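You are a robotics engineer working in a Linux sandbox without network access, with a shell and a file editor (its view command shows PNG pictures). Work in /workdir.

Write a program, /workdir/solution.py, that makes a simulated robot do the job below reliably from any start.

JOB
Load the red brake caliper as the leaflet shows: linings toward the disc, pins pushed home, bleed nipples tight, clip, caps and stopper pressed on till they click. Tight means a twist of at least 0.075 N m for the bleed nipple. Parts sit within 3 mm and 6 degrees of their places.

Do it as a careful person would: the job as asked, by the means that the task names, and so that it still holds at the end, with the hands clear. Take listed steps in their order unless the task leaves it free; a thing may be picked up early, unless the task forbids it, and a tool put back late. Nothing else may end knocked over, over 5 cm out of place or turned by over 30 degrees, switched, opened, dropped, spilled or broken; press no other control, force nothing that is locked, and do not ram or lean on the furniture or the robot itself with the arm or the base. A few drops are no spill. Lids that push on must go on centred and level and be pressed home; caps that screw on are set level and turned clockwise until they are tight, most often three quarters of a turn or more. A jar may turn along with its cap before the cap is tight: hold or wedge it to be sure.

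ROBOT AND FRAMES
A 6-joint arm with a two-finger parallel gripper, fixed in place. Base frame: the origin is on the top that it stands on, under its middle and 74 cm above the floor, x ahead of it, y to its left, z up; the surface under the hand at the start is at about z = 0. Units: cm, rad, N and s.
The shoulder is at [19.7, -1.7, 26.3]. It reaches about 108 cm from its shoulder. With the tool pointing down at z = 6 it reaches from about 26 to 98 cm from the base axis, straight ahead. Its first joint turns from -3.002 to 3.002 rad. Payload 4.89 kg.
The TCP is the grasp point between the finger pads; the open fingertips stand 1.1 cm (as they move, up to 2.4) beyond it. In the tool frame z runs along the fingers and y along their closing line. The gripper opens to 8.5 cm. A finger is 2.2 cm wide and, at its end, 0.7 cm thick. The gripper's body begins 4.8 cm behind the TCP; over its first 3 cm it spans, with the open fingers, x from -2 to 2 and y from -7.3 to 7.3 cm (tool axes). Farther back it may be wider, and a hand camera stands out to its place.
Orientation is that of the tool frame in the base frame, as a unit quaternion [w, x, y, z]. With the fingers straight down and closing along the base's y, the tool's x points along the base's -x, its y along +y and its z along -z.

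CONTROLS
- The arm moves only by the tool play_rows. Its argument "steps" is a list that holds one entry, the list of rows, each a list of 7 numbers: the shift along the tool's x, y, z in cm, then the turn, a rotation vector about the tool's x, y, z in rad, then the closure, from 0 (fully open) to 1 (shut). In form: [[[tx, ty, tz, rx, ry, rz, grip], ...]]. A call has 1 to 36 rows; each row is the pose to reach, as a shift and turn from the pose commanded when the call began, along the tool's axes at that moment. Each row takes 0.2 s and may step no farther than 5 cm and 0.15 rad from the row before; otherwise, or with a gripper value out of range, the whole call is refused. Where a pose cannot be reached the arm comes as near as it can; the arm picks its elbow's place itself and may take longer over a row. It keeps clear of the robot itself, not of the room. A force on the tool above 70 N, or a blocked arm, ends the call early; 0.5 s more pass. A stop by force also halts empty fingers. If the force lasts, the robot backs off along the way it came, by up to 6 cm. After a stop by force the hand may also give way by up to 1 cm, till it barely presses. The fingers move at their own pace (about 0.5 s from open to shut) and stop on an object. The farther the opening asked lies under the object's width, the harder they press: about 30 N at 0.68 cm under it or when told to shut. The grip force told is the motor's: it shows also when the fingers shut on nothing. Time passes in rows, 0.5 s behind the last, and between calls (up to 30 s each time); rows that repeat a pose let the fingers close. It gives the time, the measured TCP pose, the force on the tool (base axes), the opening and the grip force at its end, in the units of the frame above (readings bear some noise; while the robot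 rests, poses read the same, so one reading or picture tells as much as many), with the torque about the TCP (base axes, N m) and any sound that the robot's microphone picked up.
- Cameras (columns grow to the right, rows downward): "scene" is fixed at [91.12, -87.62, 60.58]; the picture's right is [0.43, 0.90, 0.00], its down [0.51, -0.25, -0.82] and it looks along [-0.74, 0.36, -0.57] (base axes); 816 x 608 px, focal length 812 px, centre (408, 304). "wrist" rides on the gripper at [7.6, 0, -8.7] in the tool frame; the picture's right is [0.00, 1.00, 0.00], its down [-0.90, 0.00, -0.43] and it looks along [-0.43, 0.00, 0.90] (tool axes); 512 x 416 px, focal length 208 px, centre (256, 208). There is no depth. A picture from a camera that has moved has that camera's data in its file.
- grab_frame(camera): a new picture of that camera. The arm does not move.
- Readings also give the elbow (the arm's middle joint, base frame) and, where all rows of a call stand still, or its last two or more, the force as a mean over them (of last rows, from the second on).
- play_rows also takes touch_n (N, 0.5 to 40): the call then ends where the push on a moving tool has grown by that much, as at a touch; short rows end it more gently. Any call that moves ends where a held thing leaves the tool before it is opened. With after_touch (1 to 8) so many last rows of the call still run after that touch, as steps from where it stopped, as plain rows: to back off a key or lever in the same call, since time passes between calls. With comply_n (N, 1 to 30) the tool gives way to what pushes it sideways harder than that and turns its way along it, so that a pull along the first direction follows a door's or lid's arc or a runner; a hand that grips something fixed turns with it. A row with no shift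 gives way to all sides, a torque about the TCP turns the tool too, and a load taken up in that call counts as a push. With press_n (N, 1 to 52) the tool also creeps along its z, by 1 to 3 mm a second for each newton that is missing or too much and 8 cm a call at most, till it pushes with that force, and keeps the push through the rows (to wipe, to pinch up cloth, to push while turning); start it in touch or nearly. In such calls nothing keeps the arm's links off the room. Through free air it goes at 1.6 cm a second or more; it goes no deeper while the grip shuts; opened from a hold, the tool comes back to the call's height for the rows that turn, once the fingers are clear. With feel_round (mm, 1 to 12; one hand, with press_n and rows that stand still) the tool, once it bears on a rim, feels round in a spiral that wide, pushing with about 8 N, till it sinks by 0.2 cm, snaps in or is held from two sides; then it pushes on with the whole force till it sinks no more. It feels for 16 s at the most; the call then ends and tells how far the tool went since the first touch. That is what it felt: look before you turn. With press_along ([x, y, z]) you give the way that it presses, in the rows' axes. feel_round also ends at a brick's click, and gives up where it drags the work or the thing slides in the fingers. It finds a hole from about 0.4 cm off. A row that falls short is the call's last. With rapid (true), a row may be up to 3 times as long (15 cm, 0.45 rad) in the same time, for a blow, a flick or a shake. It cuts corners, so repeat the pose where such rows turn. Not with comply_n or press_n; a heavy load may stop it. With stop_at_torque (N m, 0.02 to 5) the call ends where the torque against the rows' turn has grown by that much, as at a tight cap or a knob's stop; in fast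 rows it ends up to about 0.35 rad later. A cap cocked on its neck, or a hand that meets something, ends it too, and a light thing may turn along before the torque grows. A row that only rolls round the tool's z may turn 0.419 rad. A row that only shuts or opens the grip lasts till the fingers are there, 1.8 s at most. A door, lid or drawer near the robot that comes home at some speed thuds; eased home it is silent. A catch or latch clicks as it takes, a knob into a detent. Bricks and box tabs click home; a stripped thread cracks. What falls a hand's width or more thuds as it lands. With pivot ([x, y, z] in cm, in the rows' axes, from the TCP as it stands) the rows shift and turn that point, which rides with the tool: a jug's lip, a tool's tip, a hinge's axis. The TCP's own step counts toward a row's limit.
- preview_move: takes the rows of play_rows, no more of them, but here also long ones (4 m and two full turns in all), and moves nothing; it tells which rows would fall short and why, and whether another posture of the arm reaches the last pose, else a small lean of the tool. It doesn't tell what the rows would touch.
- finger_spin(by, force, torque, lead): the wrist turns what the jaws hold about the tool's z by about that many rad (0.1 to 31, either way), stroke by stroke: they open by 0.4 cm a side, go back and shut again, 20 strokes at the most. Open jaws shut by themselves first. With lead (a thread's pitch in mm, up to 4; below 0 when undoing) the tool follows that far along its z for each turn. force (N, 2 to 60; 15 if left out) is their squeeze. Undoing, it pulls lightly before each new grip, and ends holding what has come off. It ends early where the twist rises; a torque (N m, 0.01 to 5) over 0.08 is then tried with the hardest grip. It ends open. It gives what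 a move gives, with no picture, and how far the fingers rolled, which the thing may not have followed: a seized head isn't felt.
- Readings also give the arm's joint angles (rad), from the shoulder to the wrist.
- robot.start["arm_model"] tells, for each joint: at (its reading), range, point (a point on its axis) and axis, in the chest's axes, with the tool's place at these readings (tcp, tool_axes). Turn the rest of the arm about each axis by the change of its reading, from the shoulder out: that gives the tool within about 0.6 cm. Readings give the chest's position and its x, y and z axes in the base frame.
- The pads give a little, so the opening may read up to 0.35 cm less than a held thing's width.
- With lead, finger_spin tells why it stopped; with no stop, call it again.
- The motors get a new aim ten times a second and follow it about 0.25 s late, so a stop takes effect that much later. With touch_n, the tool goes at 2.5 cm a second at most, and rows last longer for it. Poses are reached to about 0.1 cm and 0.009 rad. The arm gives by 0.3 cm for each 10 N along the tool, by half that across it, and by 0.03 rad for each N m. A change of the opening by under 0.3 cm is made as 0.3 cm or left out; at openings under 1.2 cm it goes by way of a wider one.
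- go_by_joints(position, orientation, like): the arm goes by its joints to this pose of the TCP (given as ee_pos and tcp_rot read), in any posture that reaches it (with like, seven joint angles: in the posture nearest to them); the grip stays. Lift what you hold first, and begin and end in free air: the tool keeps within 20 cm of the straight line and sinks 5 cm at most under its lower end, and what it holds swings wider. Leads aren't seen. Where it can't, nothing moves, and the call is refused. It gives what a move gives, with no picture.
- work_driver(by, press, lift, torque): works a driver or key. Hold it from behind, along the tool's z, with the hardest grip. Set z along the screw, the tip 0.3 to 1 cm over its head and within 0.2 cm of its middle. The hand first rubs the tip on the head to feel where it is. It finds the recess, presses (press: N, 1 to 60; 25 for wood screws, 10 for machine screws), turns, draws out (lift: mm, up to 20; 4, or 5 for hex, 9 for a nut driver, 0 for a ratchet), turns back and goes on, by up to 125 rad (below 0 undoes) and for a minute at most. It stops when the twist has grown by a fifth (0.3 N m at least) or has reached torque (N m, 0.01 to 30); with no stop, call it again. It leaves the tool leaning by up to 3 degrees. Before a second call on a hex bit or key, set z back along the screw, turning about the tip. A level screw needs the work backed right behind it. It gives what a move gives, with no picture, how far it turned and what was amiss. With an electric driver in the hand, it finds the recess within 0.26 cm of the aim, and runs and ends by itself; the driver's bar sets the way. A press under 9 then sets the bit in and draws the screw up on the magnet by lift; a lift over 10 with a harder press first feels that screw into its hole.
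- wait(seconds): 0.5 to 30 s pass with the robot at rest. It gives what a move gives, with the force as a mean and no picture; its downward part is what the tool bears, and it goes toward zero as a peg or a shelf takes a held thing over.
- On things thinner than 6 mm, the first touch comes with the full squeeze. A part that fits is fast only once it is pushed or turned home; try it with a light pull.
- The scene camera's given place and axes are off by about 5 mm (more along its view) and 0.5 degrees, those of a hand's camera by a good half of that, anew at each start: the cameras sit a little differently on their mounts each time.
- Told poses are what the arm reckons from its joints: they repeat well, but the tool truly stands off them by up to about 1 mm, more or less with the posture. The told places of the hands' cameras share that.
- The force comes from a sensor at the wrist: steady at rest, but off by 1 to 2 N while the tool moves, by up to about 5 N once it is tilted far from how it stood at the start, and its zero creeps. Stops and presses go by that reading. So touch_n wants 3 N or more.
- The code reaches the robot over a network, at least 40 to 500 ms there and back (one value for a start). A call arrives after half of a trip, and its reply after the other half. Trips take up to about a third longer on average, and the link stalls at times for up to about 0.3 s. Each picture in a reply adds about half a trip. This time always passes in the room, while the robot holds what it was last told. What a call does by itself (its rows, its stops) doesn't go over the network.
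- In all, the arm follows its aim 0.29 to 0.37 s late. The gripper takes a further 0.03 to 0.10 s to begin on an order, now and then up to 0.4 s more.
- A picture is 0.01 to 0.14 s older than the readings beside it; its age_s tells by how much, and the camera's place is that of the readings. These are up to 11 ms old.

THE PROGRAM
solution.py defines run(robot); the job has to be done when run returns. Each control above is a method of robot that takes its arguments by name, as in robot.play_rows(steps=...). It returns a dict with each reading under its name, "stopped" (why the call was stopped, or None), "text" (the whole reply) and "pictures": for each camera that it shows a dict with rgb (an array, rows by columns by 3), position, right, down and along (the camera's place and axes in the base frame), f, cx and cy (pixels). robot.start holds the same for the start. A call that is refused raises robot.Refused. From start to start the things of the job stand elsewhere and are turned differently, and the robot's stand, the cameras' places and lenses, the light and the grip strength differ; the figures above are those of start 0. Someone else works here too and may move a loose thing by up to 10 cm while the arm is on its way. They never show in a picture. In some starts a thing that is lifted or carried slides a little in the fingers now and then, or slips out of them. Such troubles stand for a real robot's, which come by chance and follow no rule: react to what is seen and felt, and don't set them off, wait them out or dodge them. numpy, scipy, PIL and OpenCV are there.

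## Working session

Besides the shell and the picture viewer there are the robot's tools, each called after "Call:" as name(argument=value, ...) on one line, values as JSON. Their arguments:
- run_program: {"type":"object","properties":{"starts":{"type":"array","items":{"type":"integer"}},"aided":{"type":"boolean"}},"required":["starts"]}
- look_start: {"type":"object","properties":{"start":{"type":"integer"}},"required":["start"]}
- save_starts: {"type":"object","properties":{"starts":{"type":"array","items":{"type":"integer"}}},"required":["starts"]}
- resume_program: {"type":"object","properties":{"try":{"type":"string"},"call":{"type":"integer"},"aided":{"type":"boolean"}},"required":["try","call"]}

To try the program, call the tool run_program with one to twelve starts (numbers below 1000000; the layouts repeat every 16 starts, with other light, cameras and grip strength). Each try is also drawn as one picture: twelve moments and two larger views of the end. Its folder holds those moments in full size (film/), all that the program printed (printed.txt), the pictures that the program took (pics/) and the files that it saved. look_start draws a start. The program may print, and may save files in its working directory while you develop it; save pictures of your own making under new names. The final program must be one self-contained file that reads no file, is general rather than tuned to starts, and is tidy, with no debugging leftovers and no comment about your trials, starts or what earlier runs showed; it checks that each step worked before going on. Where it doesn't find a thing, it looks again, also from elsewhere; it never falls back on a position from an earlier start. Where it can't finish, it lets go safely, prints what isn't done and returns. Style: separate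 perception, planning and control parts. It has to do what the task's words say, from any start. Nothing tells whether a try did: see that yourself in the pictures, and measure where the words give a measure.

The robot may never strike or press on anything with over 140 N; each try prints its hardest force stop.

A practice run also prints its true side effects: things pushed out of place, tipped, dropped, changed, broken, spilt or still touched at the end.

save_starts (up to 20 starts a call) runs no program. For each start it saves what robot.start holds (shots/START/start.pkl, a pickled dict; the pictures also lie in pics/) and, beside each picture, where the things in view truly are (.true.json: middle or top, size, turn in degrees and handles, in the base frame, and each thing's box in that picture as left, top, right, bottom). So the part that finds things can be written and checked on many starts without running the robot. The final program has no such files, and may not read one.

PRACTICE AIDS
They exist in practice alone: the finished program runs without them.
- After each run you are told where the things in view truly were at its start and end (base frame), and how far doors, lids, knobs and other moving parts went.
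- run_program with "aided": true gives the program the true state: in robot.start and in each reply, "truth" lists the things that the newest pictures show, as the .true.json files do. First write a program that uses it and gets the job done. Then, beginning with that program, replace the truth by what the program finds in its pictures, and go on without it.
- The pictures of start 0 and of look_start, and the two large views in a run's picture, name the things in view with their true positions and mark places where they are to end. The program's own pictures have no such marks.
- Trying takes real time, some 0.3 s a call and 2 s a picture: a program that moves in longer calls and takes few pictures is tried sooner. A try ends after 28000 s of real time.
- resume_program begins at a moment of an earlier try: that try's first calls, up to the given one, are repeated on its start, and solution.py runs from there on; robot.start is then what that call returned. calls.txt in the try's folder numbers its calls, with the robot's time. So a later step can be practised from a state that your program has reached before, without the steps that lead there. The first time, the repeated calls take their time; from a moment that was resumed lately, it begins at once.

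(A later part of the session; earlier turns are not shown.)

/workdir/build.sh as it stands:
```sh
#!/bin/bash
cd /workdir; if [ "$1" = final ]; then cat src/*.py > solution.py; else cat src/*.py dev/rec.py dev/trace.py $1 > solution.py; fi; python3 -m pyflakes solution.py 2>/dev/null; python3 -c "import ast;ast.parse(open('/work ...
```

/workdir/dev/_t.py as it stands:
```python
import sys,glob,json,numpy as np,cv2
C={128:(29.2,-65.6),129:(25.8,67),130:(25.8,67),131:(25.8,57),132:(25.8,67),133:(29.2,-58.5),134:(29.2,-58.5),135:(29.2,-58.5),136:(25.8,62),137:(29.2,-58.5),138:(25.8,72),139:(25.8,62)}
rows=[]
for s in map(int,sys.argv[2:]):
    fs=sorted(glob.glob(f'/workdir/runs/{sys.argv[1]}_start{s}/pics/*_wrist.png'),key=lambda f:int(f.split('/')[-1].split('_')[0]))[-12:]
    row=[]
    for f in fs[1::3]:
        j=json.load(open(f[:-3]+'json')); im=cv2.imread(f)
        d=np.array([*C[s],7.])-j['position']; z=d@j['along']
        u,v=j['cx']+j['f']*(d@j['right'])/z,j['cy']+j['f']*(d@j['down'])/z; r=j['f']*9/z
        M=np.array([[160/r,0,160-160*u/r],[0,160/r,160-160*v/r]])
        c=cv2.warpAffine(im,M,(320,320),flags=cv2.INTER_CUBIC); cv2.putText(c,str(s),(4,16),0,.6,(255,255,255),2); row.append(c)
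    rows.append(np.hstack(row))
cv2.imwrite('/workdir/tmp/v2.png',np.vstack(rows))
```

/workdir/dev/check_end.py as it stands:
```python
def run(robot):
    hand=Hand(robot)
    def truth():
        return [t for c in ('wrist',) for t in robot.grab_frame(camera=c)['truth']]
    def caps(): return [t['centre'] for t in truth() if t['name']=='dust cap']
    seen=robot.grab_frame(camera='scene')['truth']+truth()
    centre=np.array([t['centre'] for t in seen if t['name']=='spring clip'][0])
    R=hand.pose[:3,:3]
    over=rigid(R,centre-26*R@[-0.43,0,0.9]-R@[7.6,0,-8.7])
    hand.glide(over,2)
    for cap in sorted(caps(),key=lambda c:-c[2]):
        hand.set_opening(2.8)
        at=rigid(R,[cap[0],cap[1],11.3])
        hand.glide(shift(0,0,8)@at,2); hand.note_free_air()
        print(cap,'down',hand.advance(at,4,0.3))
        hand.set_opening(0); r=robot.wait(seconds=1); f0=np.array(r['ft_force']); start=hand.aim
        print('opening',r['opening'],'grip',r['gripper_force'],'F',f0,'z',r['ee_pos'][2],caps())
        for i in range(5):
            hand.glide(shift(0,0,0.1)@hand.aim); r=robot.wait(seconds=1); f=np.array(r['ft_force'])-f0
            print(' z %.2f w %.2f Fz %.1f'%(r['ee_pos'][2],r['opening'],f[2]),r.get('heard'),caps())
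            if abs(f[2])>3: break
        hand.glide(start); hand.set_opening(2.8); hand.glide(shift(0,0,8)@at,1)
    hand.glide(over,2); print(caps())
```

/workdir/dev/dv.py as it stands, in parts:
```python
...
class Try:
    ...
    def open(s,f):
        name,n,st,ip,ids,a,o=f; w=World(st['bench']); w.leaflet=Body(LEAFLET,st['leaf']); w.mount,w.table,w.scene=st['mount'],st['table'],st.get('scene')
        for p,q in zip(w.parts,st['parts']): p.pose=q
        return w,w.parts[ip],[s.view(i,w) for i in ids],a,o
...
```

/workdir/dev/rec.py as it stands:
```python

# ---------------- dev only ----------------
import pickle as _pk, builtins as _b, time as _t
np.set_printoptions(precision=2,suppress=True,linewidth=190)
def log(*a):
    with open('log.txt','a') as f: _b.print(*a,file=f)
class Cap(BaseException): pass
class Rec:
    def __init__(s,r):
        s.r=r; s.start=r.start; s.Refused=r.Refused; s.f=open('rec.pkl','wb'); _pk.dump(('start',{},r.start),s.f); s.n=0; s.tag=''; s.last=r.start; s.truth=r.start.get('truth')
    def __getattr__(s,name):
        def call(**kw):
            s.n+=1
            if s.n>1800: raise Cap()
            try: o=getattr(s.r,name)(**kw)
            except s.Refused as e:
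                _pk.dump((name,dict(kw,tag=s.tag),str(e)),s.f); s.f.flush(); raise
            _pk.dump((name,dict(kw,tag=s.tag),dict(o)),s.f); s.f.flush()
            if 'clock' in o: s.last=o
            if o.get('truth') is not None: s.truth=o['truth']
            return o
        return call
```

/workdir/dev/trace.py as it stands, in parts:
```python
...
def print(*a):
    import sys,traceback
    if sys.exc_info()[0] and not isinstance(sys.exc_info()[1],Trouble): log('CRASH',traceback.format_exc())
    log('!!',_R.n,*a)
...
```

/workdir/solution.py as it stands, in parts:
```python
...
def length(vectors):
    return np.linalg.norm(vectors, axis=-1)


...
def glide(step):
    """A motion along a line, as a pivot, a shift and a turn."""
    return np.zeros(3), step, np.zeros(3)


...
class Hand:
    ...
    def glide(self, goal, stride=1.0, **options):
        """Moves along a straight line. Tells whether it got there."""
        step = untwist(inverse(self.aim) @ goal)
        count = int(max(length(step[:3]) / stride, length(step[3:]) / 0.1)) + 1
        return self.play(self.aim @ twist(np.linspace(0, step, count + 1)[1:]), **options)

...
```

Call:
resume_program(try="035_start128", call=563, aided=true)

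```text
start 128: the program ran to its end; ended at 1308 s after 38 calls; force stops 0; side effects: none; picture: runs/038_start128/film.png
truly, at the start (base frame, cm): caliper pad middle [45.2, -75.8, 4.0], turned 135.0 degrees; pad shim middle [38.2, -82.7, 4.6], turned 135.0 degrees; pad pin middle [11.5, -57.0, 2.3], turned 135.0 degrees; caliper pad middle [41.8, -79.1, 4.0], turned 135.0 degrees; pad shim middle [35.3, -85.7, 4.6], turned 135.0 degrees; pad pin middle [14.0, -59.5, 2.3], turned 135.0 degrees; spring clip middle [10.3, -40.4, 0.9], turned -180.0 degrees; bleed nipple middle [14.5, -43.9, 0.7], turned -171.0 degrees; bleed nipple middle [4.9, -47.2, 0.7], turned 9.0 degrees; dust cap middle [28.8, -55.9, 1.4], turned 43.0 degrees; dust cap middle [17.0, -73.7, 0.8], turned -71.0 degrees; port stopper middle [13.6, -69.9, 0.9], turned -40.0 degrees
truly, at the end (base frame, cm): caliper pad middle [30.2, -64.6, 5.2], turned -45.0 degrees; pad shim middle [30.8, -63.9, 5.8], turned -45.0 degrees; pad pin middle [27.7, -63.6, 7.6], turned 135.0 degrees; caliper pad middle [28.3, -66.6, 5.2], turned 135.0 degrees; pad shim middle [27.5, -67.2, 5.8], turned 135.0 degrees; pad pin middle [31.2, -67.0, 7.6], turned 135.0 degrees; spring clip middle [29.2, -65.6, 8.3], turned 135.0 degrees; bleed nipple middle [27.9, -59.1, 7.8], turned 107.0 degrees; bleed nipple middle [22.7, -64.3, 7.8], turned 45.0 degrees; dust cap middle [27.9, -59.1, 9.1], turned -118.0 degrees; dust cap middle [22.7, -64.3, 9.1], turned -21.0 degrees; port stopper middle [35.7, -66.9, 7.5], turned -5.0 degrees; caliper leaflet middle [0.3, -79.7, 13.3], turned 133.0 degrees; thick washer middle [-0.5, -38.5, 2.0], turned 135.0 degrees; base gasket middle [-6.7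, -43.3, 1.9], turned 135.0 degrees
[27.9, -59.1, 9.1] down True
opening 1.35 grip 42.5 F [-0.7 -0.7  1.8] z 11.25 [[27.9, -59.1, 9.1], [22.7, -64.3, 9.1]]
 z 11.27 w 1.35 Fz -0.3 None [[27.9, -59.1, 9.1], [22.7, -64.3, 9.1]]
 z 11.27 w 1.35 Fz -4.0 None [[27.9, -59.1, 9.1], [22.7, -64.3, 9.1]]
[22.7, -64.3, 9.1] down True
opening 1.4 grip 42.8 F [-0.5 -2.2  1.8] z 11.31 [[27.9, -59.1, 9.1], [22.7, -64.3, 9.1]]
 z 11.31 w 1.40 Fz -0.6 None [[27.9, -59.1, 9.1], [22.7, -64.3, 9.1]]
 z 11.38 w 1.40 Fz -1.5 None [[27.9, -59.1, 9.1], [22.7, -64.3, 9.2]]
 z 11.37 w 1.40 Fz -4.9 None [[27.9, -59.1, 9.1], [22.7, -64.3, 9.2]]
[[27.9, -59.1, 9.1], [22.7, -64.3, 9.1]]
```

Call:
resume_program(try="035_start131", call=616, aided=true)

```text
start 131: the program ran to its end; ended at 1257 s after 35 calls; force stops 0; side effects: none; picture: runs/039_start131/film.png
truly, at the start (base frame, cm): caliper pad middle [21.7, 75.5, 4.0], turned -90.0 degrees; pad shim middle [31.5, 75.5, 4.6], turned -90.0 degrees; pad pin middle [32.2, 38.4, 2.3], turned -90.0 degrees; caliper pad middle [26.5, 75.5, 4.0], turned -90.0 degrees; pad shim middle [35.7, 75.5, 4.6], turned -90.0 degrees; pad pin middle [32.2, 42.0, 2.3], turned -90.0 degrees; spring clip middle [37.9, 32.0, 1.3], turned 136.0 degrees; bleed nipple middle [37.3, 53.9, 0.7], turned -94.0 degrees; bleed nipple middle [11.4, 50.5, 0.7], turned -1.0 degrees; dust cap middle [39.6, 59.5, 0.8], turned -144.0 degrees; dust cap middle [41.3, 50.8, 0.8], turned 80.0 degrees; port stopper middle [22.6, 26.4, 0.9], turned 6.0 degrees; base gasket middle [35.4, 15.9, 1.9], turned -90.0 degrees; head gasket middle [35.4, 7.1, 1.9], turned -90.0 degrees; thick washer middle [27.6, 16.9, 2.0], turned -90.0 degrees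; engine leaflet middle [56.7, -9.0, 13.3], turned -90.0 degrees
truly, at the end (base frame, cm): caliper pad middle [24.4, 57.1, 5.2], turned 90.0 degrees; pad shim middle [23.5, 57.1, 5.8], turned -90.0 degrees; pad pin middle [25.4, 54.6, 7.6], turned -90.0 degrees; caliper pad middle [27.2, 57.0, 5.2], turned -90.0 degrees; pad shim middle [28.1, 57.0, 5.8], turned -90.0 degrees; pad pin middle [25.4, 59.4, 7.6], turned -90.0 degrees; spring clip middle [25.8, 57.0, 8.3], turned -90.0 degrees; bleed nipple middle [22.1, 51.5, 7.8], turned 30.0 degrees; bleed nipple middle [29.5, 51.5, 7.8], turned -105.0 degrees; dust cap middle [22.1, 51.5, 9.1], turned -130.0 degrees; dust cap middle [29.5, 51.5, 9.1], turned 55.0 degrees; port stopper middle [22.1, 62.5, 7.5], turned 130.0 degrees; caliper leaflet middle [55.5, 62.3, 13.3], turned -93.0 degrees; thick washer middle [27.6, 16.9, 2.0], turned -90.0 degrees
[22.1, 51.5, 9.1] down True
opening 1.36 grip 32.6 F [-1.2 -2.2  1.3] z 11.39 [[22.1, 51.5, 9.1], [29.5, 51.5, 9.1]]
 z 11.39 w 1.36 Fz -0.9 None [[22.1, 51.5, 9.1], [29.5, 51.5, 9.1]]
 z 11.39 w 1.36 Fz -3.7 None [[22.1, 51.5, 9.1], [29.5, 51.5, 9.1]]
[29.5, 51.5, 9.1] down True
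opening 1.39 grip 33.6 F [-1.3 -2.4  0.3] z 11.34 [[29.5, 51.5, 9.1]]
 z 11.34 w 1.39 Fz -0.2 None [[29.5, 51.5, 9.1]]
 z 11.34 w 1.39 Fz -3.3 None [[29.5, 51.5, 9.1]]
[[22.1, 51.5, 9.1], [29.5, 51.5, 9.1]]
```

Call:
resume_program(try="035_start132", call=638, aided=true)

```text
start 132: the program ran to its end; ended at 1529 s after 29 calls; force stops 0; side effects: none; picture: runs/040_start132/film.png
truly, at the start (base frame, cm): caliper pad middle [21.7, 85.5, 4.0], turned -90.0 degrees; pad shim middle [31.5, 85.5, 4.6], turned -90.0 degrees; pad pin middle [32.2, 48.4, 2.3], turned -90.0 degrees; caliper pad middle [26.5, 85.5, 4.0], turned -90.0 degrees; pad shim middle [35.7, 85.5, 4.6], turned -90.0 degrees; pad pin middle [32.2, 52.0, 2.3], turned -90.0 degrees; spring clip middle [41.2, 62.3, 0.9], turned -126.0 degrees; bleed nipple middle [16.4, 49.3, 0.7], turned 99.0 degrees; bleed nipple middle [18.5, 41.4, 0.7], turned -91.0 degrees; dust cap middle [39.5, 35.8, 0.8], turned -96.0 degrees; dust cap middle [16.3, 64.4, 0.7], turned 87.0 degrees; port stopper middle [21.7, 41.4, 0.8], turned -84.0 degrees; thick washer middle [27.6, 26.9, 2.0], turned -90.0 degrees; dowel sleeve middle [23.0, 23.3, 1.6], turned -90.0 degrees; thick washer middle [27.6, 23.3, 2.0], turned -90.0 degrees; dowel sleeve middle [23.0, 19.7, 1.6], turned -90.0 degrees
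truly, at the end (base frame, cm): caliper pad middle [24.4, 66.9, 5.2], turned 90.0 degrees; pad shim middle [23.4, 67.0, 5.8], turned 90.0 degrees; pad pin middle [25.4, 64.6, 7.6], turned -90.0 degrees; caliper pad middle [27.2, 67.0, 5.2], turned -90.0 degrees; pad shim middle [28.1, 66.9, 5.8], turned 90.0 degrees; pad pin middle [25.4, 69.4, 7.6], turned -90.0 degrees; spring clip middle [25.8, 67.0, 8.3], turned 90.0 degrees; bleed nipple middle [29.5, 61.5, 7.8], turned -75.0 degrees; bleed nipple middle [22.1, 61.5, 7.8], turned -121.0 degrees; dust cap middle [22.1, 61.5, 9.1], turned -149.0 degrees; dust cap middle [29.5, 61.5, 9.1], turned -84.0 degrees; port stopper middle [22.1, 72.5, 7.5], turned 27.0 degrees; caliper leaflet middle [56.0, 62.7, 13.3], turned -89.0 degrees; thick washer middle [27.6, 26.9, 2.0], turned -90.0 degrees
[22.1, 61.5, 9.1] down True
opening 1.36 grip 34.7 F [-1.4 -2.4  0.8] z 11.33 [[22.1, 61.5, 9.1], [29.5, 61.5, 9.1]]
 z 11.33 w 1.36 Fz -4.2 None [[22.1, 61.5, 9.1], [29.5, 61.5, 9.1]]
[29.5, 61.5, 9.1] down True
opening 1.36 grip 34.4 F [-1.1 -1.5  1.1] z 11.33 [[29.5, 61.5, 9.1]]
 z 11.33 w 1.36 Fz -4.5 None [[29.5, 61.5, 9.1]]
[[22.1, 61.5, 9.1], [29.5, 61.5, 9.1]]
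```

```bash
cd /workdir; ./build.sh final; md5sum solution.py; grep -n -i "start\b\|trial\|earlier\|debug\|todo\|practice\|print(" solution.py | cut -c1-140; awk 'length>100' solution.py | wc -l
```

```text
b3285b97614f6129d0a9328ee0e6b087  solution.py
170:def rod(start, axis, size, radius, material, sides=20, end_radius=None, sharp=True):
171:    end = ring(np.add(start, size * axis), axis, end_radius or radius, sides)
172:    return Solid(np.r_[ring(start, axis, radius, sides), end], material, sharp)
987:    """The first poses of a list, leaving out those that nearly repeat an earlier one."""
1371:    def __init__(self, start):
1372:        model, chest = start["arm_model"], np.array(start["chest position"])
1381:        self.axes, self.points, self.used, self.start = axes, points, used, start
1385:        pose, angles = np.eye(4), (joints - self.start["joint angles"])[self.used]
1388:        return pose @ tool_pose(self.start)
1528:    def __init__(self, start):
1529:        self.arm, self.shunned = Kinematics(start), []
1530:        view = View(start["pictures"]["wrist"])
1531:        self.lens = inverse(tool_pose(start)) @ view.told
1532:        self.sight = View(start["pictures"]["wrist"], mount=inverse(view.told) @ self.lens)
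1548:    def line(self, start, goal, stride=4.0):
1550:        ends = np.array([start, goal])
1556:            count = max(length(origin(goal) - origin(start)) / stride,
1559:            path = twist(np.c_[origin(start) * (1 - t) + origin(goal) * t,
1566:    def routes(self, terrain, start, goal, opening, load=None):
1575:        if lacking([start, goal]) <= 0 and self.arm.posture(self.line(start, goal))[0].min() > -0.5:
1576:            yield join([start, goal])
1577:        top = max(start[2, 3], goal[2, 3])
1578:        first, last = [shift(0, 0, top - end[2, 3]) @ end for end in (start, goal)]
1584:            path = join([start, *lift @ np.array(stops), goal])
1585:            if self.arm.posture(path)[0].min() > min(self.arm.posture(start)[0], 0) - 1:
1603:    def lookouts(self, start):
1605:        bearings = np.linspace(1.3, -1.3, 5) * np.copysign(1, start[1, 3])
1613:    def viewpoints(self, terrain, cover, start, spots, heights, count, whole):
1637:        rolls = self.arm.posture(tools)[1] - self.arm.posture(start)[1]
1884:        self._read(robot.start)
2223:                print(f"{self.kind.name}: {trouble}")
2448:    scout = Scout(Hand(robot), Planner(robot.start))
2457:        print(f"Stopped: {trouble}. Not done:",
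0
```

Call:
run_program(starts=[140,141,142,143,144,145,146,147,148,149,150,151], aided=false)

```text
start 140: the program ran to its end; ended at 1248 s after 598 calls; force stops 0; side effects: none; picture: runs/041_start140/film.png
truly, at the start (base frame, cm): caliper pad middle [38.1, -68.7, 4.0], turned 135.0 degrees; pad shim middle [31.1, -75.7, 4.6], turned 135.0 degrees; pad pin middle [4.4, -49.9, 2.3], turned 135.0 degrees; caliper pad middle [34.7, -72.1, 4.0], turned 135.0 degrees; pad shim middle [28.2, -78.6, 4.6], turned 135.0 degrees; pad pin middle [6.9, -52.4, 2.3], turned 135.0 degrees; spring clip middle [23.8, -69.4, 0.9], turned 5.0 degrees; bleed nipple middle [-0.1, -59.1, 0.7], turned 172.0 degrees; bleed nipple middle [1.6, -37.0, 0.7], turned -141.0 degrees; dust cap middle [12.5, -73.4, 0.8], turned 149.0 degrees; dust cap middle [15.9, -34.7, 0.8], turned 150.0 degrees; port stopper middle [17.8, -68.2, 0.9], turned -132.0 degrees
truly, at the end (base frame, cm): caliper pad middle [23.0, -57.5, 5.2], turned -45.0 degrees; pad shim middle [23.8, -57.0, 5.8], turned -45.0 degrees; pad pin middle [20.7, -56.6, 7.6], turned 135.0 degrees; caliper pad middle [21.2, -59.6, 5.2], turned 135.0 degrees; pad shim middle [20.4, -60.1, 5.8], turned -45.0 degrees; pad pin middle [24.1, -60.0, 7.6], turned 135.0 degrees; spring clip middle [22.1, -58.5, 8.3], turned -45.0 degrees; bleed nipple middle [15.6, -57.3, 7.8], turned 135.0 degrees; bleed nipple middle [20.8, -52.0, 7.8], turned -46.0 degrees; dust cap middle [15.6, -57.3, 9.1], turned 174.0 degrees; dust cap middle [20.8, -52.0, 9.1], turned 170.0 degrees; port stopper middle [28.6, -59.8, 7.5], turned -101.0 degrees; caliper leaflet middle [2.5, -80.8, 13.3], turned 136.0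 degrees

start 141: the program ran to its end; ended at 1267 s after 649 calls; force stops 0; side effects: none; picture: runs/041_start141/film.png
truly, at the start (base frame, cm): caliper pad middle [21.7, 80.5, 4.0], turned -90.0 degrees; pad shim middle [31.5, 80.5, 4.6], turned -90.0 degrees; pad pin middle [32.2, 43.4, 2.3], turned -90.0 degrees; caliper pad middle [26.5, 80.5, 4.0], turned -90.0 degrees; pad shim middle [35.7, 80.5, 4.6], turned -90.0 degrees; pad pin middle [32.2, 47.0, 2.3], turned -90.0 degrees; spring clip middle [33.8, 34.1, 0.9], turned -22.0 degrees; bleed nipple middle [37.5, 65.6, 0.7], turned -122.0 degrees; bleed nipple middle [17.0, 59.3, 0.7], turned -157.0 degrees; dust cap middle [37.6, 58.0, 0.8], turned -129.0 degrees; dust cap middle [33.4, 55.8, 1.4], turned -14.0 degrees; port stopper middle [24.7, 31.4, 0.9], turned 46.0 degrees; base gasket middle [35.4, 20.9, 1.9], turned -90.0 degrees; thick washer middle [27.6, 21.9, 2.0], turned -90.0 degrees; thick washer middle [27.6, 18.3, 2.0], turned -90.0 degrees; head gasket middle [35.4, 12.1, 1.9], turned -90.0 degrees
truly, at the end (base frame, cm): caliper pad middle [24.4, 62.0, 5.3], turned 90.0 degrees; pad shim middle [23.4, 62.1, 5.8], turned -90.0 degrees; pad pin middle [25.4, 59.6, 7.6], turned -90.0 degrees; caliper pad middle [27.2, 62.0, 5.2], turned -90.0 degrees; pad shim middle [28.2, 62.0, 5.8], turned -90.0 degrees; pad pin middle [25.4, 64.4, 7.6], turned -90.0 degrees; spring clip middle [25.8, 62.0, 8.3], turned -90.0 degrees; bleed nipple middle [22.1, 56.5, 7.8], turned 30.0 degrees; dust cap middle [22.1, 56.5, 9.1], turned -55.0 degrees; port stopper middle [22.1, 67.5, 7.5], turned 132.0 degrees; caliper leaflet middle [53.1, 72.0, 13.3], turned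 -96.0 degrees; lead boot middle [13.7, 113.7, 1.0], turned 179.0 degrees; lead boot middle [21.1, 113.9, 1.0], turned 179.0 degrees; lead boot middle [17.4, 115.1, 1.0], turned 179.0 degrees; lead boot middle [24.8, 114.7, 1.0], turned 179.0 degrees

start 142: the program ran to its end; ended at 1321 s after 596 calls; force stops 0; side effects: none; picture: runs/041_start142/film.png
truly, at the start (base frame, cm): caliper pad middle [41.6, -65.1, 4.0], turned 135.0 degrees; pad shim middle [34.7, -72.1, 4.6], turned 135.0 degrees; pad pin middle [8.0, -46.4, 2.3], turned 135.0 degrees; caliper pad middle [38.2, -68.5, 4.0], turned 135.0 degrees; pad shim middle [31.7, -75.1, 4.6], turned 135.0 degrees; pad pin middle [10.5, -48.9, 2.3], turned 135.0 degrees; spring clip middle [23.8, -37.8, 0.9], turned -87.0 degrees; bleed nipple middle [18.6, -49.4, 1.3], turned 173.0 degrees; bleed nipple middle [-3.0, -39.4, 0.7], turned 45.0 degrees; dust cap middle [16.8, -32.0, 0.8], turned 125.0 degrees; dust cap middle [4.8, -53.9, 0.8], turned -145.0 degrees; port stopper middle [36.3, -47.4, 0.9], turned -78.0 degrees
truly, at the end (base frame, cm): caliper pad middle [26.6, -54.1, 5.2], turned -45.0 degrees; pad shim middle [27.2, -53.4, 5.8], turned 135.0 degrees; pad pin middle [24.2, -53.0, 7.6], turned 135.0 degrees; caliper pad middle [24.7, -56.0, 5.2], turned 135.0 degrees; pad shim middle [24.0, -56.7, 5.8], turned 135.0 degrees; pad pin middle [27.6, -56.4, 7.6], turned 135.0 degrees; spring clip middle [25.6, -55.0, 8.3], turned 135.0 degrees; bleed nipple middle [24.3, -48.5, 7.8], turned -45.0 degrees; dust cap middle [24.3, -48.5, 9.1], turned 14.0 degrees; port stopper middle [32.1, -56.3, 7.5], turned -100.0 degrees; caliper leaflet middle [13.4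, -79.4, 13.3], turned 141.0 degrees
cap: it slipped out of the fingers

start 143: the program ran to its end; ended at 1112 s after 553 calls; force stops 0; side effects: none; picture: runs/041_start143/film.png
truly, at the start (base frame, cm): caliper pad middle [21.7, 85.5, 4.0], turned -90.0 degrees; pad shim middle [31.5, 85.5, 4.6], turned -90.0 degrees; pad pin middle [32.2, 48.4, 2.3], turned -90.0 degrees; caliper pad middle [26.5, 85.5, 4.0], turned -90.0 degrees; pad shim middle [35.7, 85.5, 4.6], turned -90.0 degrees; pad pin middle [32.2, 52.0, 2.3], turned -90.0 degrees; spring clip middle [32.3, 37.9, 0.9], turned 64.0 degrees; bleed nipple middle [40.8, 53.5, 0.7], turned -62.0 degrees; bleed nipple middle [38.3, 62.4, 0.7], turned 23.0 degrees; dust cap middle [38.4, 73.6, 0.8], turned -56.0 degrees; dust cap middle [26.4, 40.1, 0.8], turned 68.0 degrees; port stopper middle [15.7, 62.0, 0.9], turned -4.0 degrees; base gasket middle [35.4, 25.9, 1.9], turned -90.0 degrees; thick washer middle [27.6, 26.9, 2.0], turned -90.0 degrees; thick washer middle [27.6, 23.3, 2.0], turned -90.0 degrees; head gasket middle [35.4, 17.1, 1.9], turned -90.0 degrees
truly, at the end (base frame, cm): caliper pad middle [24.4, 67.1, 5.2], turned 90.0 degrees; pad shim middle [23.5, 66.9, 5.8], turned -90.0 degrees; pad pin middle [25.4, 64.6, 7.6], turned -90.0 degrees; caliper pad middle [27.2, 67.0, 5.2], turned -90.0 degrees; pad shim middle [28.2, 67.0, 5.8], turned -90.0 degrees; pad pin middle [25.4, 69.4, 7.6], turned -90.0 degrees; spring clip middle [25.8, 67.0, 8.3], turned 90.0 degrees; bleed nipple middle [22.1, 61.5, 7.8], turned -165.0 degrees; dust cap middle [22.1, 61.5, 9.1], turned 57.0 degrees; port stopper middle [22.1, 72.5, 7.5], turned 146.0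 degrees; lead boot middle [13.7, 118.7, 1.0], turned 179.0 degrees; lead boot middle [21.1, 118.9, 1.0], turned 179.0 degrees; lead boot middle [17.4, 120.1, 1.0], turned 179.0 degrees; lead boot middle [24.8, 119.7, 1.0], turned 179.0 degrees; caliper leaflet middle [55.0, 66.6, 13.3], turned -93.0 degrees

start 144: the program ran to its end; ended at 1308 s after 560 calls; force stops 0; side effects: none; picture: runs/041_start144/film.png
truly, at the start (base frame, cm): caliper pad middle [45.2, -75.8, 4.0], turned 135.0 degrees; pad shim middle [38.2, -82.7, 4.6], turned 135.0 degrees; pad pin middle [11.5, -57.0, 2.3], turned 135.0 degrees; caliper pad middle [41.8, -79.1, 4.0], turned 135.0 degrees; pad shim middle [35.3, -85.7, 4.6], turned 135.0 degrees; pad pin middle [14.0, -59.5, 2.3], turned 135.0 degrees; spring clip middle [10.3, -40.4, 0.9], turned -180.0 degrees; bleed nipple middle [14.5, -43.9, 0.7], turned -171.0 degrees; bleed nipple middle [4.9, -47.2, 0.7], turned 9.0 degrees; dust cap middle [28.8, -55.9, 1.4], turned 43.0 degrees; dust cap middle [17.0, -73.7, 0.8], turned -71.0 degrees; port stopper middle [13.6, -69.9, 0.9], turned -40.0 degrees
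truly, at the end (base frame, cm): caliper pad middle [30.1, -64.6, 5.2], turned -45.0 degrees; pad shim middle [30.8, -63.9, 5.8], turned 135.0 degrees; pad pin middle [27.8, -63.6, 7.6], turned 135.0 degrees; caliper pad middle [28.1, -66.5, 5.2], turned 135.0 degrees; pad shim middle [27.5, -67.3, 5.8], turned 135.0 degrees; pad pin middle [31.2, -67.0, 7.6], turned 135.0 degrees; spring clip middle [29.2, -65.6, 8.3], turned 135.0 degrees; bleed nipple middle [27.9, -59.1, 7.8], turned 107.0 degrees; dust cap middle [27.9, -59.1, 9.1], turned 114.0 degrees; port stopper middle [35.7, -66.9, 7.5], turned -5.0 degrees

start 145: the program ran to its end; ended at 1256 s after 643 calls; force stops 0; side effects: none; picture: runs/041_start145/film.png
truly, at the start (base frame, cm): caliper pad middle [21.7, 85.5, 4.0], turned -90.0 degrees; pad shim middle [31.5, 85.5, 4.6], turned -90.0 degrees; pad pin middle [32.2, 48.4, 2.3], turned -90.0 degrees; caliper pad middle [26.5, 85.5, 4.0], turned -90.0 degrees; pad shim middle [35.7, 85.5, 4.6], turned -90.0 degrees; pad pin middle [32.2, 52.0, 2.3], turned -90.0 degrees; spring clip middle [13.3, 50.6, 0.9], turned -117.0 degrees; bleed nipple middle [23.2, 55.5, 0.8], turned -13.0 degrees; bleed nipple middle [23.2, 39.6, 0.7], turned -147.0 degrees; dust cap middle [30.3, 36.5, 0.8], turned 171.0 degrees; dust cap middle [19.4, 78.6, 0.8], turned -58.0 degrees; port stopper middle [25.0, 77.7, 0.9], turned -96.0 degrees
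truly, at the end (base frame, cm): caliper pad middle [24.4, 67.0, 5.2], turned 90.0 degrees; pad shim middle [23.5, 67.0, 5.8], turned -90.0 degrees; pad pin middle [25.4, 64.6, 7.6], turned -90.0 degrees; caliper pad middle [27.2, 66.9, 5.2], turned -90.0 degrees; pad shim middle [28.1, 67.0, 5.8], turned -90.0 degrees; pad pin middle [25.4, 69.4, 7.6], turned -90.0 degrees; spring clip middle [25.8, 67.0, 8.3], turned 90.0 degrees; bleed nipple middle [29.5, 61.5, 7.8], turned -74.0 degrees; bleed nipple middle [22.1, 61.5, 7.8], turned -135.0 degrees; dust cap middle [29.5, 61.5, 9.1], turned 111.0 degrees; dust cap middle [22.1, 61.5, 9.1], turned 0.0 degrees; port stopper middle [22.1, 72.5, 7.5], turned 139.0 degrees; caliper leaflet middle [55.3, 67.2, 13.3], turned -96.0 degrees

start 146: the program ran to its end; ended at 1222 s after 597 calls; force stops 0; side effects: none; picture: runs/041_start146/film.png
truly, at the start (base frame, cm): caliper pad middle [21.7, 85.5, 4.0], turned -90.0 degrees; pad shim middle [31.5, 85.5, 4.6], turned -90.0 degrees; pad pin middle [32.2, 48.4, 2.3], turned -90.0 degrees; caliper pad middle [26.5, 85.5, 4.0], turned -90.0 degrees; pad shim middle [35.7, 85.5, 4.6], turned -90.0 degrees; pad pin middle [32.2, 52.0, 2.3], turned -90.0 degrees; spring clip middle [36.7, 70.0, 0.9], turned 106.0 degrees; bleed nipple middle [39.1, 42.7, 0.7], turned -144.0 degrees; bleed nipple middle [40.0, 61.5, 0.7], turned 144.0 degrees; dust cap middle [34.1, 37.5, 0.8], turned 52.0 degrees; dust cap middle [11.7, 42.8, 0.8], turned -33.0 degrees; port stopper middle [17.2, 51.4, 0.9], turned 65.0 degrees; base gasket middle [35.4, 25.9, 1.9], turned -90.0 degrees; thick washer middle [27.6, 26.9, 2.0], turned -90.0 degrees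; caliper leaflet middle [54.9, 70.1, 13.3], turned -94.0 degrees; thick washer middle [27.6, 23.3, 2.0], turned -90.0 degrees
truly, at the end (base frame, cm): caliper pad middle [24.4, 67.0, 5.2], turned 90.0 degrees; pad shim middle [23.5, 67.1, 5.8], turned -90.0 degrees; pad pin middle [25.4, 64.6, 7.6], turned -90.0 degrees; caliper pad middle [27.2, 67.1, 5.2], turned -90.0 degrees; pad shim middle [28.2, 67.0, 5.8], turned -90.0 degrees; pad pin middle [25.4, 69.4, 7.6], turned -90.0 degrees; spring clip middle [25.8, 67.0, 8.3], turned -90.0 degrees; bleed nipple middle [22.1, 61.5, 7.8], turned -90.0 degrees; bleed nipple middle [29.5, 61.5, 7.8], turned -90.0 degrees; dust cap middle [29.5, 61.5, 9.1], turned 38.0 degrees; dust cap middle [22.1, 61.5, 9.1], turned 142.0 degrees; port stopper middle [22.1, 72.5, 7.5], turned -26.0 degrees
stopper: it slipped out of the fingers

start 147: the program ran to its end; ended at 1178 s after 594 calls; force stops 0; side effects: none; picture: runs/041_start147/film.png
truly, at the start (base frame, cm): caliper pad middle [21.7, 75.5, 4.0], turned -90.0 degrees; pad shim middle [31.5, 75.5, 4.6], turned -90.0 degrees; pad pin middle [32.2, 38.4, 2.3], turned -90.0 degrees; caliper pad middle [26.5, 75.5, 4.0], turned -90.0 degrees; pad shim middle [35.7, 75.5, 4.6], turned -90.0 degrees; pad pin middle [32.2, 42.0, 2.3], turned -90.0 degrees; spring clip middle [37.9, 32.0, 1.3], turned 136.0 degrees; bleed nipple middle [37.3, 53.9, 0.7], turned -94.0 degrees; bleed nipple middle [11.4, 50.5, 0.7], turned -1.0 degrees; dust cap middle [39.6, 59.5, 0.8], turned -144.0 degrees; dust cap middle [41.3, 50.8, 0.8], turned 80.0 degrees; port stopper middle [22.6, 26.4, 0.9], turned 6.0 degrees; base gasket middle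 [35.4, 15.9, 1.9], turned -90.0 degrees; thick washer middle [27.6, 16.9, 2.0], turned -90.0 degrees; head gasket middle [35.4, 7.1, 1.9], turned -90.0 degrees; thick washer middle [27.6, 13.3, 2.0], turned -90.0 degrees
truly, at the end (base frame, cm): caliper pad middle [24.4, 57.1, 5.3], turned 90.0 degrees; pad shim middle [23.5, 57.1, 5.8], turned -90.0 degrees; pad pin middle [25.4, 54.6, 7.6], turned -90.0 degrees; caliper pad middle [27.2, 57.0, 5.2], turned -90.0 degrees; pad shim middle [28.1, 57.0, 5.8], turned -90.0 degrees; pad pin middle [25.4, 59.4, 7.6], turned -90.0 degrees; spring clip middle [25.8, 57.0, 8.3], turned 90.0 degrees; bleed nipple middle [22.1, 51.5, 7.8], turned -172.0 degrees; bleed nipple middle [29.5, 51.5, 7.8], turned -76.0 degrees; dust cap middle [29.5, 51.5, 9.1], turned 152.0 degrees; dust cap middle [22.1, 51.5, 9.1], turned 153.0 degrees; port stopper middle [22.1, 62.5, 7.5], turned 45.0 degrees

start 148: the program ran to its end; ended at 1155 s after 620 calls; force stops 0; side effects: none; picture: runs/041_start148/film.png
truly, at the start (base frame, cm): caliper pad middle [21.7, 85.5, 4.0], turned -90.0 degrees; pad shim middle [31.5, 85.5, 4.6], turned -90.0 degrees; pad pin middle [32.2, 48.4, 2.3], turned -90.0 degrees; caliper pad middle [26.5, 85.5, 4.0], turned -90.0 degrees; pad shim middle [35.7, 85.5, 4.6], turned -90.0 degrees; pad pin middle [32.2, 52.0, 2.3], turned -90.0 degrees; spring clip middle [41.2, 62.3, 0.9], turned -126.0 degrees; bleed nipple middle [16.4, 49.3, 0.7], turned 99.0 degrees; bleed nipple middle [18.5, 41.4, 0.7], turned -91.0 degrees; dust cap middle [39.5, 35.8, 0.8], turned -96.0 degrees; dust cap middle [16.3, 64.4, 0.7], turned 87.0 degrees; port stopper middle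 [21.7, 41.4, 0.8], turned -84.0 degrees; base gasket middle [35.4, 25.9, 1.9], turned -90.0 degrees; thick washer middle [27.6, 26.9, 2.0], turned -90.0 degrees; thick washer middle [27.6, 23.3, 2.0], turned -90.0 degrees; head gasket middle [35.4, 17.1, 1.9], turned -90.0 degrees
truly, at the end (base frame, cm): caliper pad middle [24.4, 67.1, 5.2], turned 90.0 degrees; pad shim middle [23.5, 67.0, 5.8], turned -90.0 degrees; pad pin middle [25.4, 64.6, 7.6], turned -90.0 degrees; caliper pad middle [27.2, 67.1, 5.2], turned -90.0 degrees; pad shim middle [28.1, 67.1, 5.8], turned -90.0 degrees; pad pin middle [25.4, 69.4, 7.6], turned -90.0 degrees; spring clip middle [25.8, 67.0, 8.3], turned 90.0 degrees; bleed nipple middle [29.5, 61.5, 7.8], turned -150.0 degrees; bleed nipple middle [22.1, 61.5, 7.8], turned -150.0 degrees; dust cap middle [29.5, 61.5, 9.1], turned 108.0 degrees; dust cap middle [22.1, 61.5, 9.1], turned -2.0 degrees; port stopper middle [22.1, 72.5, 7.5], turned 49.0 degrees; caliper leaflet middle [56.0, 62.7, 13.3], turned -89.0 degrees

start 149: the program ran to its end; ended at 1488 s after 687 calls; force stops 0; side effects: none; picture: runs/041_start149/film.png
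truly, at the start (base frame, cm): caliper pad middle [45.2, -68.7, 4.0], turned 135.0 degrees; pad shim middle [38.2, -75.7, 4.6], turned 135.0 degrees; pad pin middle [11.5, -49.9, 2.3], turned 135.0 degrees; caliper pad middle [41.8, -72.1, 4.0], turned 135.0 degrees; pad shim middle [35.3, -78.6, 4.6], turned 135.0 degrees; pad pin middle [14.0, -52.4, 2.3], turned 135.0 degrees; spring clip middle [35.8, -46.7, 0.9], turned 172.0 degrees; bleed nipple middle [42.7, -61.2, 0.7], turned -61.0 degrees; bleed nipple middle [32.1, -51.0, 1.3], turned 25.0 degrees; dust cap middle [20.2, -67.6, 0.8], turned 76.0 degrees; dust cap middle [9.6, -63.2, 0.8], turned -78.0 degrees; port stopper middle [3.0, -52.1, 0.8], turned -108.0 degrees; base gasket middle [-6.7, -36.3, 1.9], turned 135.0 degrees; head gasket middle [-12.9, -30.1, 1.9], turned 135.0 degrees; thick washer middle [-3.0, -28.9, 2.0], turned 135.0 degrees; thick washer middle [-0.5, -31.5, 2.0], turned 135.0 degrees
truly, at the end (base frame, cm): caliper pad middle [30.1, -57.5, 5.2], turned -45.0 degrees; pad shim middle [30.8, -56.9, 5.8], turned 135.0 degrees; pad pin middle [27.7, -56.5, 7.6], turned 135.0 degrees; caliper pad middle [28.2, -59.5, 5.2], turned 135.0 degrees; pad shim middle [27.6, -60.2, 5.8], turned 135.0 degrees; pad pin middle [31.1, -60.0, 7.6], turned 135.0 degrees; spring clip middle [29.2, -58.5, 8.3], turned 135.0 degrees; bleed nipple middle [22.7, -57.3, 7.8], turned 51.0 degrees; bleed nipple middle [27.9, -52.0, 7.8], turned -119.0 degrees; dust cap middle [27.9, -52.0, 9.1], turned 160.0 degrees; dust cap middle [22.7, -57.3, 9.1], turned -167.0 degrees; port stopper middle [35.7, -59.8, 7.5], turned -49.0 degrees; caliper leaflet middle [7.5, -80.9, 13.3], turned 136.0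 degrees
bleed nipple: it slipped out of the fingers
bleed nipple: it slipped out of the fingers

start 150: the program ran to its end; ended at 1229 s after 640 calls; force stops 0; side effects: none; picture: runs/041_start150/film.png
truly, at the start (base frame, cm): caliper pad middle [45.2, -68.7, 4.0], turned 135.0 degrees; pad shim middle [38.2, -75.7, 4.6], turned 135.0 degrees; pad pin middle [11.5, -49.9, 2.3], turned 135.0 degrees; caliper pad middle [41.8, -72.1, 4.0], turned 135.0 degrees; pad shim middle [35.3, -78.6, 4.6], turned 135.0 degrees; pad pin middle [14.0, -52.4, 2.3], turned 135.0 degrees; spring clip middle [25.4, -72.3, 0.9], turned 47.0 degrees; bleed nipple middle [36.4, -68.6, 0.7], turned -74.0 degrees; bleed nipple middle [8.4, -40.7, 0.7], turned -135.0 degrees; dust cap middle [19.0, -65.8, 0.8], turned -32.0 degrees; dust cap middle [-2.9, -49.2, 0.8], turned -138.0 degrees; port stopper middle [49.7, -58.2, 0.9], turned -43.0 degrees; base gasket middle [-6.7, -36.3, 1.9], turned 135.0 degrees; head gasket middle [-12.9, -30.1, 1.9], turned 135.0 degrees; thick washer middle [-0.5, -31.5, 2.0], turned 135.0 degrees; thick washer middle [-3.0, -28.9, 2.0], turned 135.0 degrees
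truly, at the end (base frame, cm): caliper pad middle [30.2, -57.6, 5.2], turned -45.0 degrees; pad shim middle [30.9, -56.9, 5.8], turned -45.0 degrees; pad pin middle [27.8, -56.6, 7.6], turned 135.0 degrees; caliper pad middle [28.3, -59.6, 5.2], turned 135.0 degrees; pad shim middle [27.6, -60.2, 5.8], turned -45.0 degrees; pad pin middle [31.1, -59.9, 7.6], turned 135.0 degrees; spring clip middle [29.2, -58.5, 8.3], turned -45.0 degrees; bleed nipple middle [22.7, -57.3, 7.8], turned -179.0 degrees; bleed nipple middle [27.9, -52.0, 7.8], turned -45.0 degrees; dust cap middle [22.7, -57.3, 9.1], turned 90.0 degrees; dust cap middle [27.9, -52.0, 9.1], turned -140.0 degrees; port stopper middle [35.7, -59.8, 7.5], turned -36.0 degrees; caliper leaflet middle [-1.2, -70.5, 13.3], turned 137.0 degrees
cap: it has been moved

start 151: the program ran to its end; ended at 1285 s after 669 calls; force stops 0; side effects: none; picture: runs/041_start151/film.png
truly, at the start (base frame, cm): caliper pad middle [45.2, -68.7, 4.0], turned 135.0 degrees; pad shim middle [38.2, -75.7, 4.6], turned 135.0 degrees; pad pin middle [11.5, -49.9, 2.3], turned 135.0 degrees; caliper pad middle [41.8, -72.1, 4.0], turned 135.0 degrees; pad shim middle [35.3, -78.6, 4.6], turned 135.0 degrees; pad pin middle [14.0, -52.4, 2.3], turned 135.0 degrees; spring clip middle [5.8, -42.7, 0.9], turned 3.0 degrees; bleed nipple middle [23.1, -49.6, 0.7], turned -78.0 degrees; bleed nipple middle [11.6, -32.2, 0.7], turned -84.0 degrees; dust cap middle [48.9, -52.1, 0.8], turned -32.0 degrees; dust cap middle [15.4, -62.4, 0.8], turned -107.0 degrees; port stopper middle [16.3, -68.4, 0.9], turned -38.0 degrees
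truly, at the end (base frame, cm): caliper pad middle [30.2, -57.7, 5.3], turned -45.0 degrees; pad shim middle [30.8, -56.8, 5.8], turned 135.0 degrees; pad pin middle [27.8, -56.6, 7.6], turned 135.0 degrees; caliper pad middle [28.2, -59.5, 5.3], turned 135.0 degrees; pad shim middle [27.5, -60.2, 5.8], turned 135.0 degrees; pad pin middle [31.1, -60.0, 7.6], turned 135.0 degrees; spring clip middle [29.2, -58.5, 8.3], turned 135.0 degrees; bleed nipple middle [22.7, -57.3, 7.8], turned 15.0 degrees; bleed nipple middle [27.9, -52.0, 7.8], turned 105.0 degrees; dust cap middle [27.9, -52.0, 9.1], turned 152.0 degrees; dust cap middle [22.7, -57.3, 9.1], turned -175.0 degrees; port stopper middle [35.7, -59.8, 7.5], turned -115.0 degrees; caliper leaflet middle [14.0, -86.7, 13.3], turned 134.0 degrees
pad: it slipped out of the fingers
```

```bash
cd /workdir; sed -i 's/^C={.*/C={141:(25.8,62),142:(25.6,-55),143:(25.8,67),144:(29.2,-65.6)}/; s/for f in fs\[1::3\]/for f in fs[:4]/' dev/_t.py; python3 dev/_t.py 041 141 142 143 144; for s in 141 142 143 144; do tail -1 runs/041_start$s/calls.txt; done; cat runs/041_start*/printed.txt | sort | uniq -c
```

```text
649 1267.0 s play_rows
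596 1320.7 s play_rows
553 1111.8 s play_rows
560 1308.3 s play_rows
      2 bleed nipple: it slipped out of the fingers
      1 cap: it has been moved
      1 cap: it slipped out of the fingers
      1 pad: it slipped out of the fingers
      1 stopper: it slipped out of the fingers
```

View /workdir/tmp/v2.png

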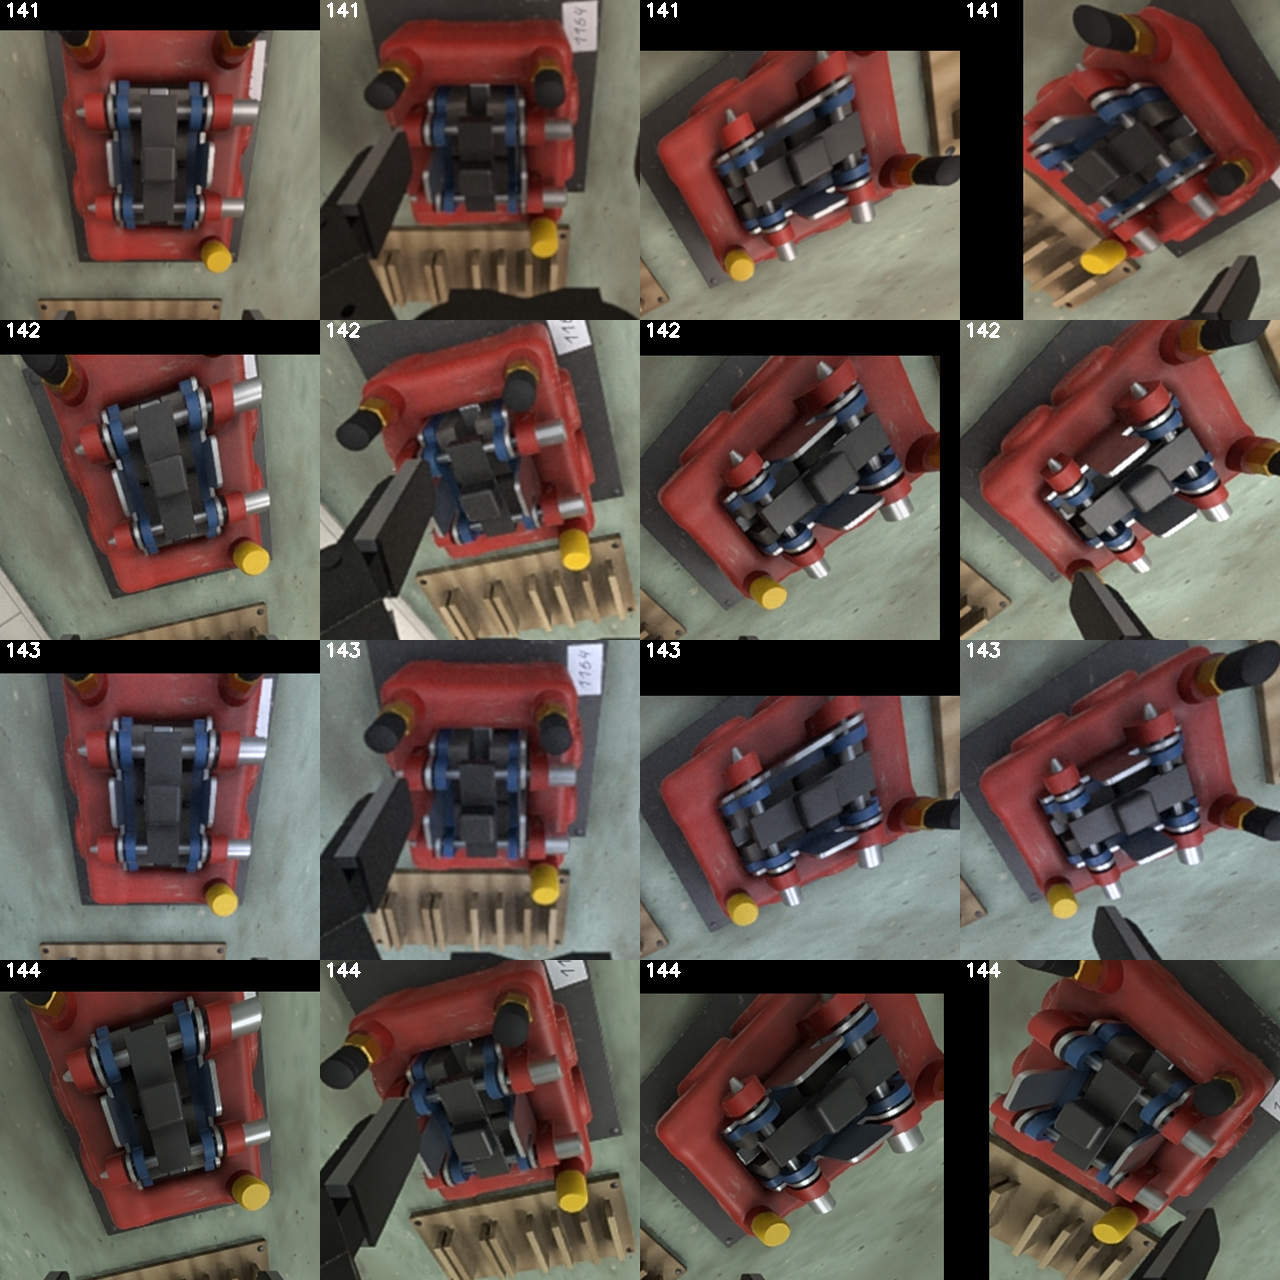

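```bash
cd /workdir; for d in runs/033_start*; do echo -n "$(grep -c 'heard snap' $d/log.txt) "; done; echo; python3 - <<'EOF'
p='/workdir/dev/check_end.py'
s=open(p).read()
s=s.replace("    hand.glide(over,2)\n    for cap","    hand.glide(over,2)\n    print('tilts',[(t['name'],t.get('tilt',0)) for t in truth() if length(np.array(t['centre'])-centre)<9])\n    for cap")
s=s.replace("r.get('heard'),caps())","r.get('heard'))").replace(",'z',r['ee_pos'][2],caps())",")")
open(p,'w').write(s)
EOF
cat src/*.py dev/check_end.py > solution.py
```

```text
4 4 4 4 4 4 0 4 4 4 4 4 
```

Call:
resume_program(try="041_start141", call=649, aided=true)

```text
start 141: the program ran to its end; ended at 1313 s after 26 calls; force stops 0; side effects: none; picture: runs/042_start141/film.png
truly, at the start (base frame, cm): caliper pad middle [21.7, 80.5, 4.0], turned -90.0 degrees; pad shim middle [31.5, 80.5, 4.6], turned -90.0 degrees; pad pin middle [32.2, 43.4, 2.3], turned -90.0 degrees; caliper pad middle [26.5, 80.5, 4.0], turned -90.0 degrees; pad shim middle [35.7, 80.5, 4.6], turned -90.0 degrees; pad pin middle [32.2, 47.0, 2.3], turned -90.0 degrees; spring clip middle [33.8, 34.1, 0.9], turned -22.0 degrees; bleed nipple middle [37.5, 65.6, 0.7], turned -122.0 degrees; bleed nipple middle [17.0, 59.3, 0.7], turned -157.0 degrees; dust cap middle [37.6, 58.0, 0.8], turned -129.0 degrees; dust cap middle [33.4, 55.8, 1.4], turned -14.0 degrees; port stopper middle [24.7, 31.4, 0.9], turned 46.0 degrees; base gasket middle [35.4, 20.9, 1.9], turned -90.0 degrees; thick washer middle [27.6, 21.9, 2.0], turned -90.0 degrees; thick washer middle [27.6, 18.3, 2.0], turned -90.0 degrees; head gasket middle [35.4, 12.1, 1.9], turned -90.0 degrees
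truly, at the end (base frame, cm): caliper pad middle [24.4, 62.0, 5.3], turned 90.0 degrees; pad shim middle [23.4, 62.1, 5.8], turned -90.0 degrees; pad pin middle [25.4, 59.6, 7.6], turned -90.0 degrees; caliper pad middle [27.2, 62.0, 5.2], turned -90.0 degrees; pad shim middle [28.2, 62.0, 5.8], turned -90.0 degrees; pad pin middle [25.4, 64.4, 7.6], turned -90.0 degrees; spring clip middle [25.8, 62.0, 8.3], turned -90.0 degrees; bleed nipple middle [29.5, 56.5, 7.8], turned 95.0 degrees; bleed nipple middle [22.1, 56.5, 7.8], turned 30.0 degrees; dust cap middle [29.5, 56.5, 9.1], turned 133.0 degrees; dust cap middle [22.1, 56.5, 9.3], turned -54.0 degrees; port stopper middle [22.1, 67.5, 7.5], turned 132.0 degrees; caliper leaflet middle [53.1, 72.0, 13.3], turned -96.0 degrees; thick washer middle [27.6, 21.9, 2.0], turned -90.0 degrees; base gasket middle [35.4, 20.9, 1.9], turned -90.0 degrees
tilts [('caliper pad', 0), ('pad shim', 2), ('pad pin', 90), ('caliper pad', 2), ('pad shim', 0), ('pad pin', 90), ('spring clip', 0), ('bleed nipple', 0), ('bleed nipple', 0), ('dust cap', 0), ('dust cap', 0), ('port stopper', 0)]
[29.5, 56.5, 9.1] down True
opening 1.36 grip 37.7 F [ 0.2 -0.7  0.5]
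 z 11.31 w 1.36 Fz -3.6 None
[22.1, 56.5, 9.1] down True
opening 1.4 grip 37.4 F [ 1.1 -0.2  0.4]
 z 11.31 w 1.40 Fz -4.0 None
[[29.5, 56.5, 9.1], [22.1, 56.5, 9.3]]
```

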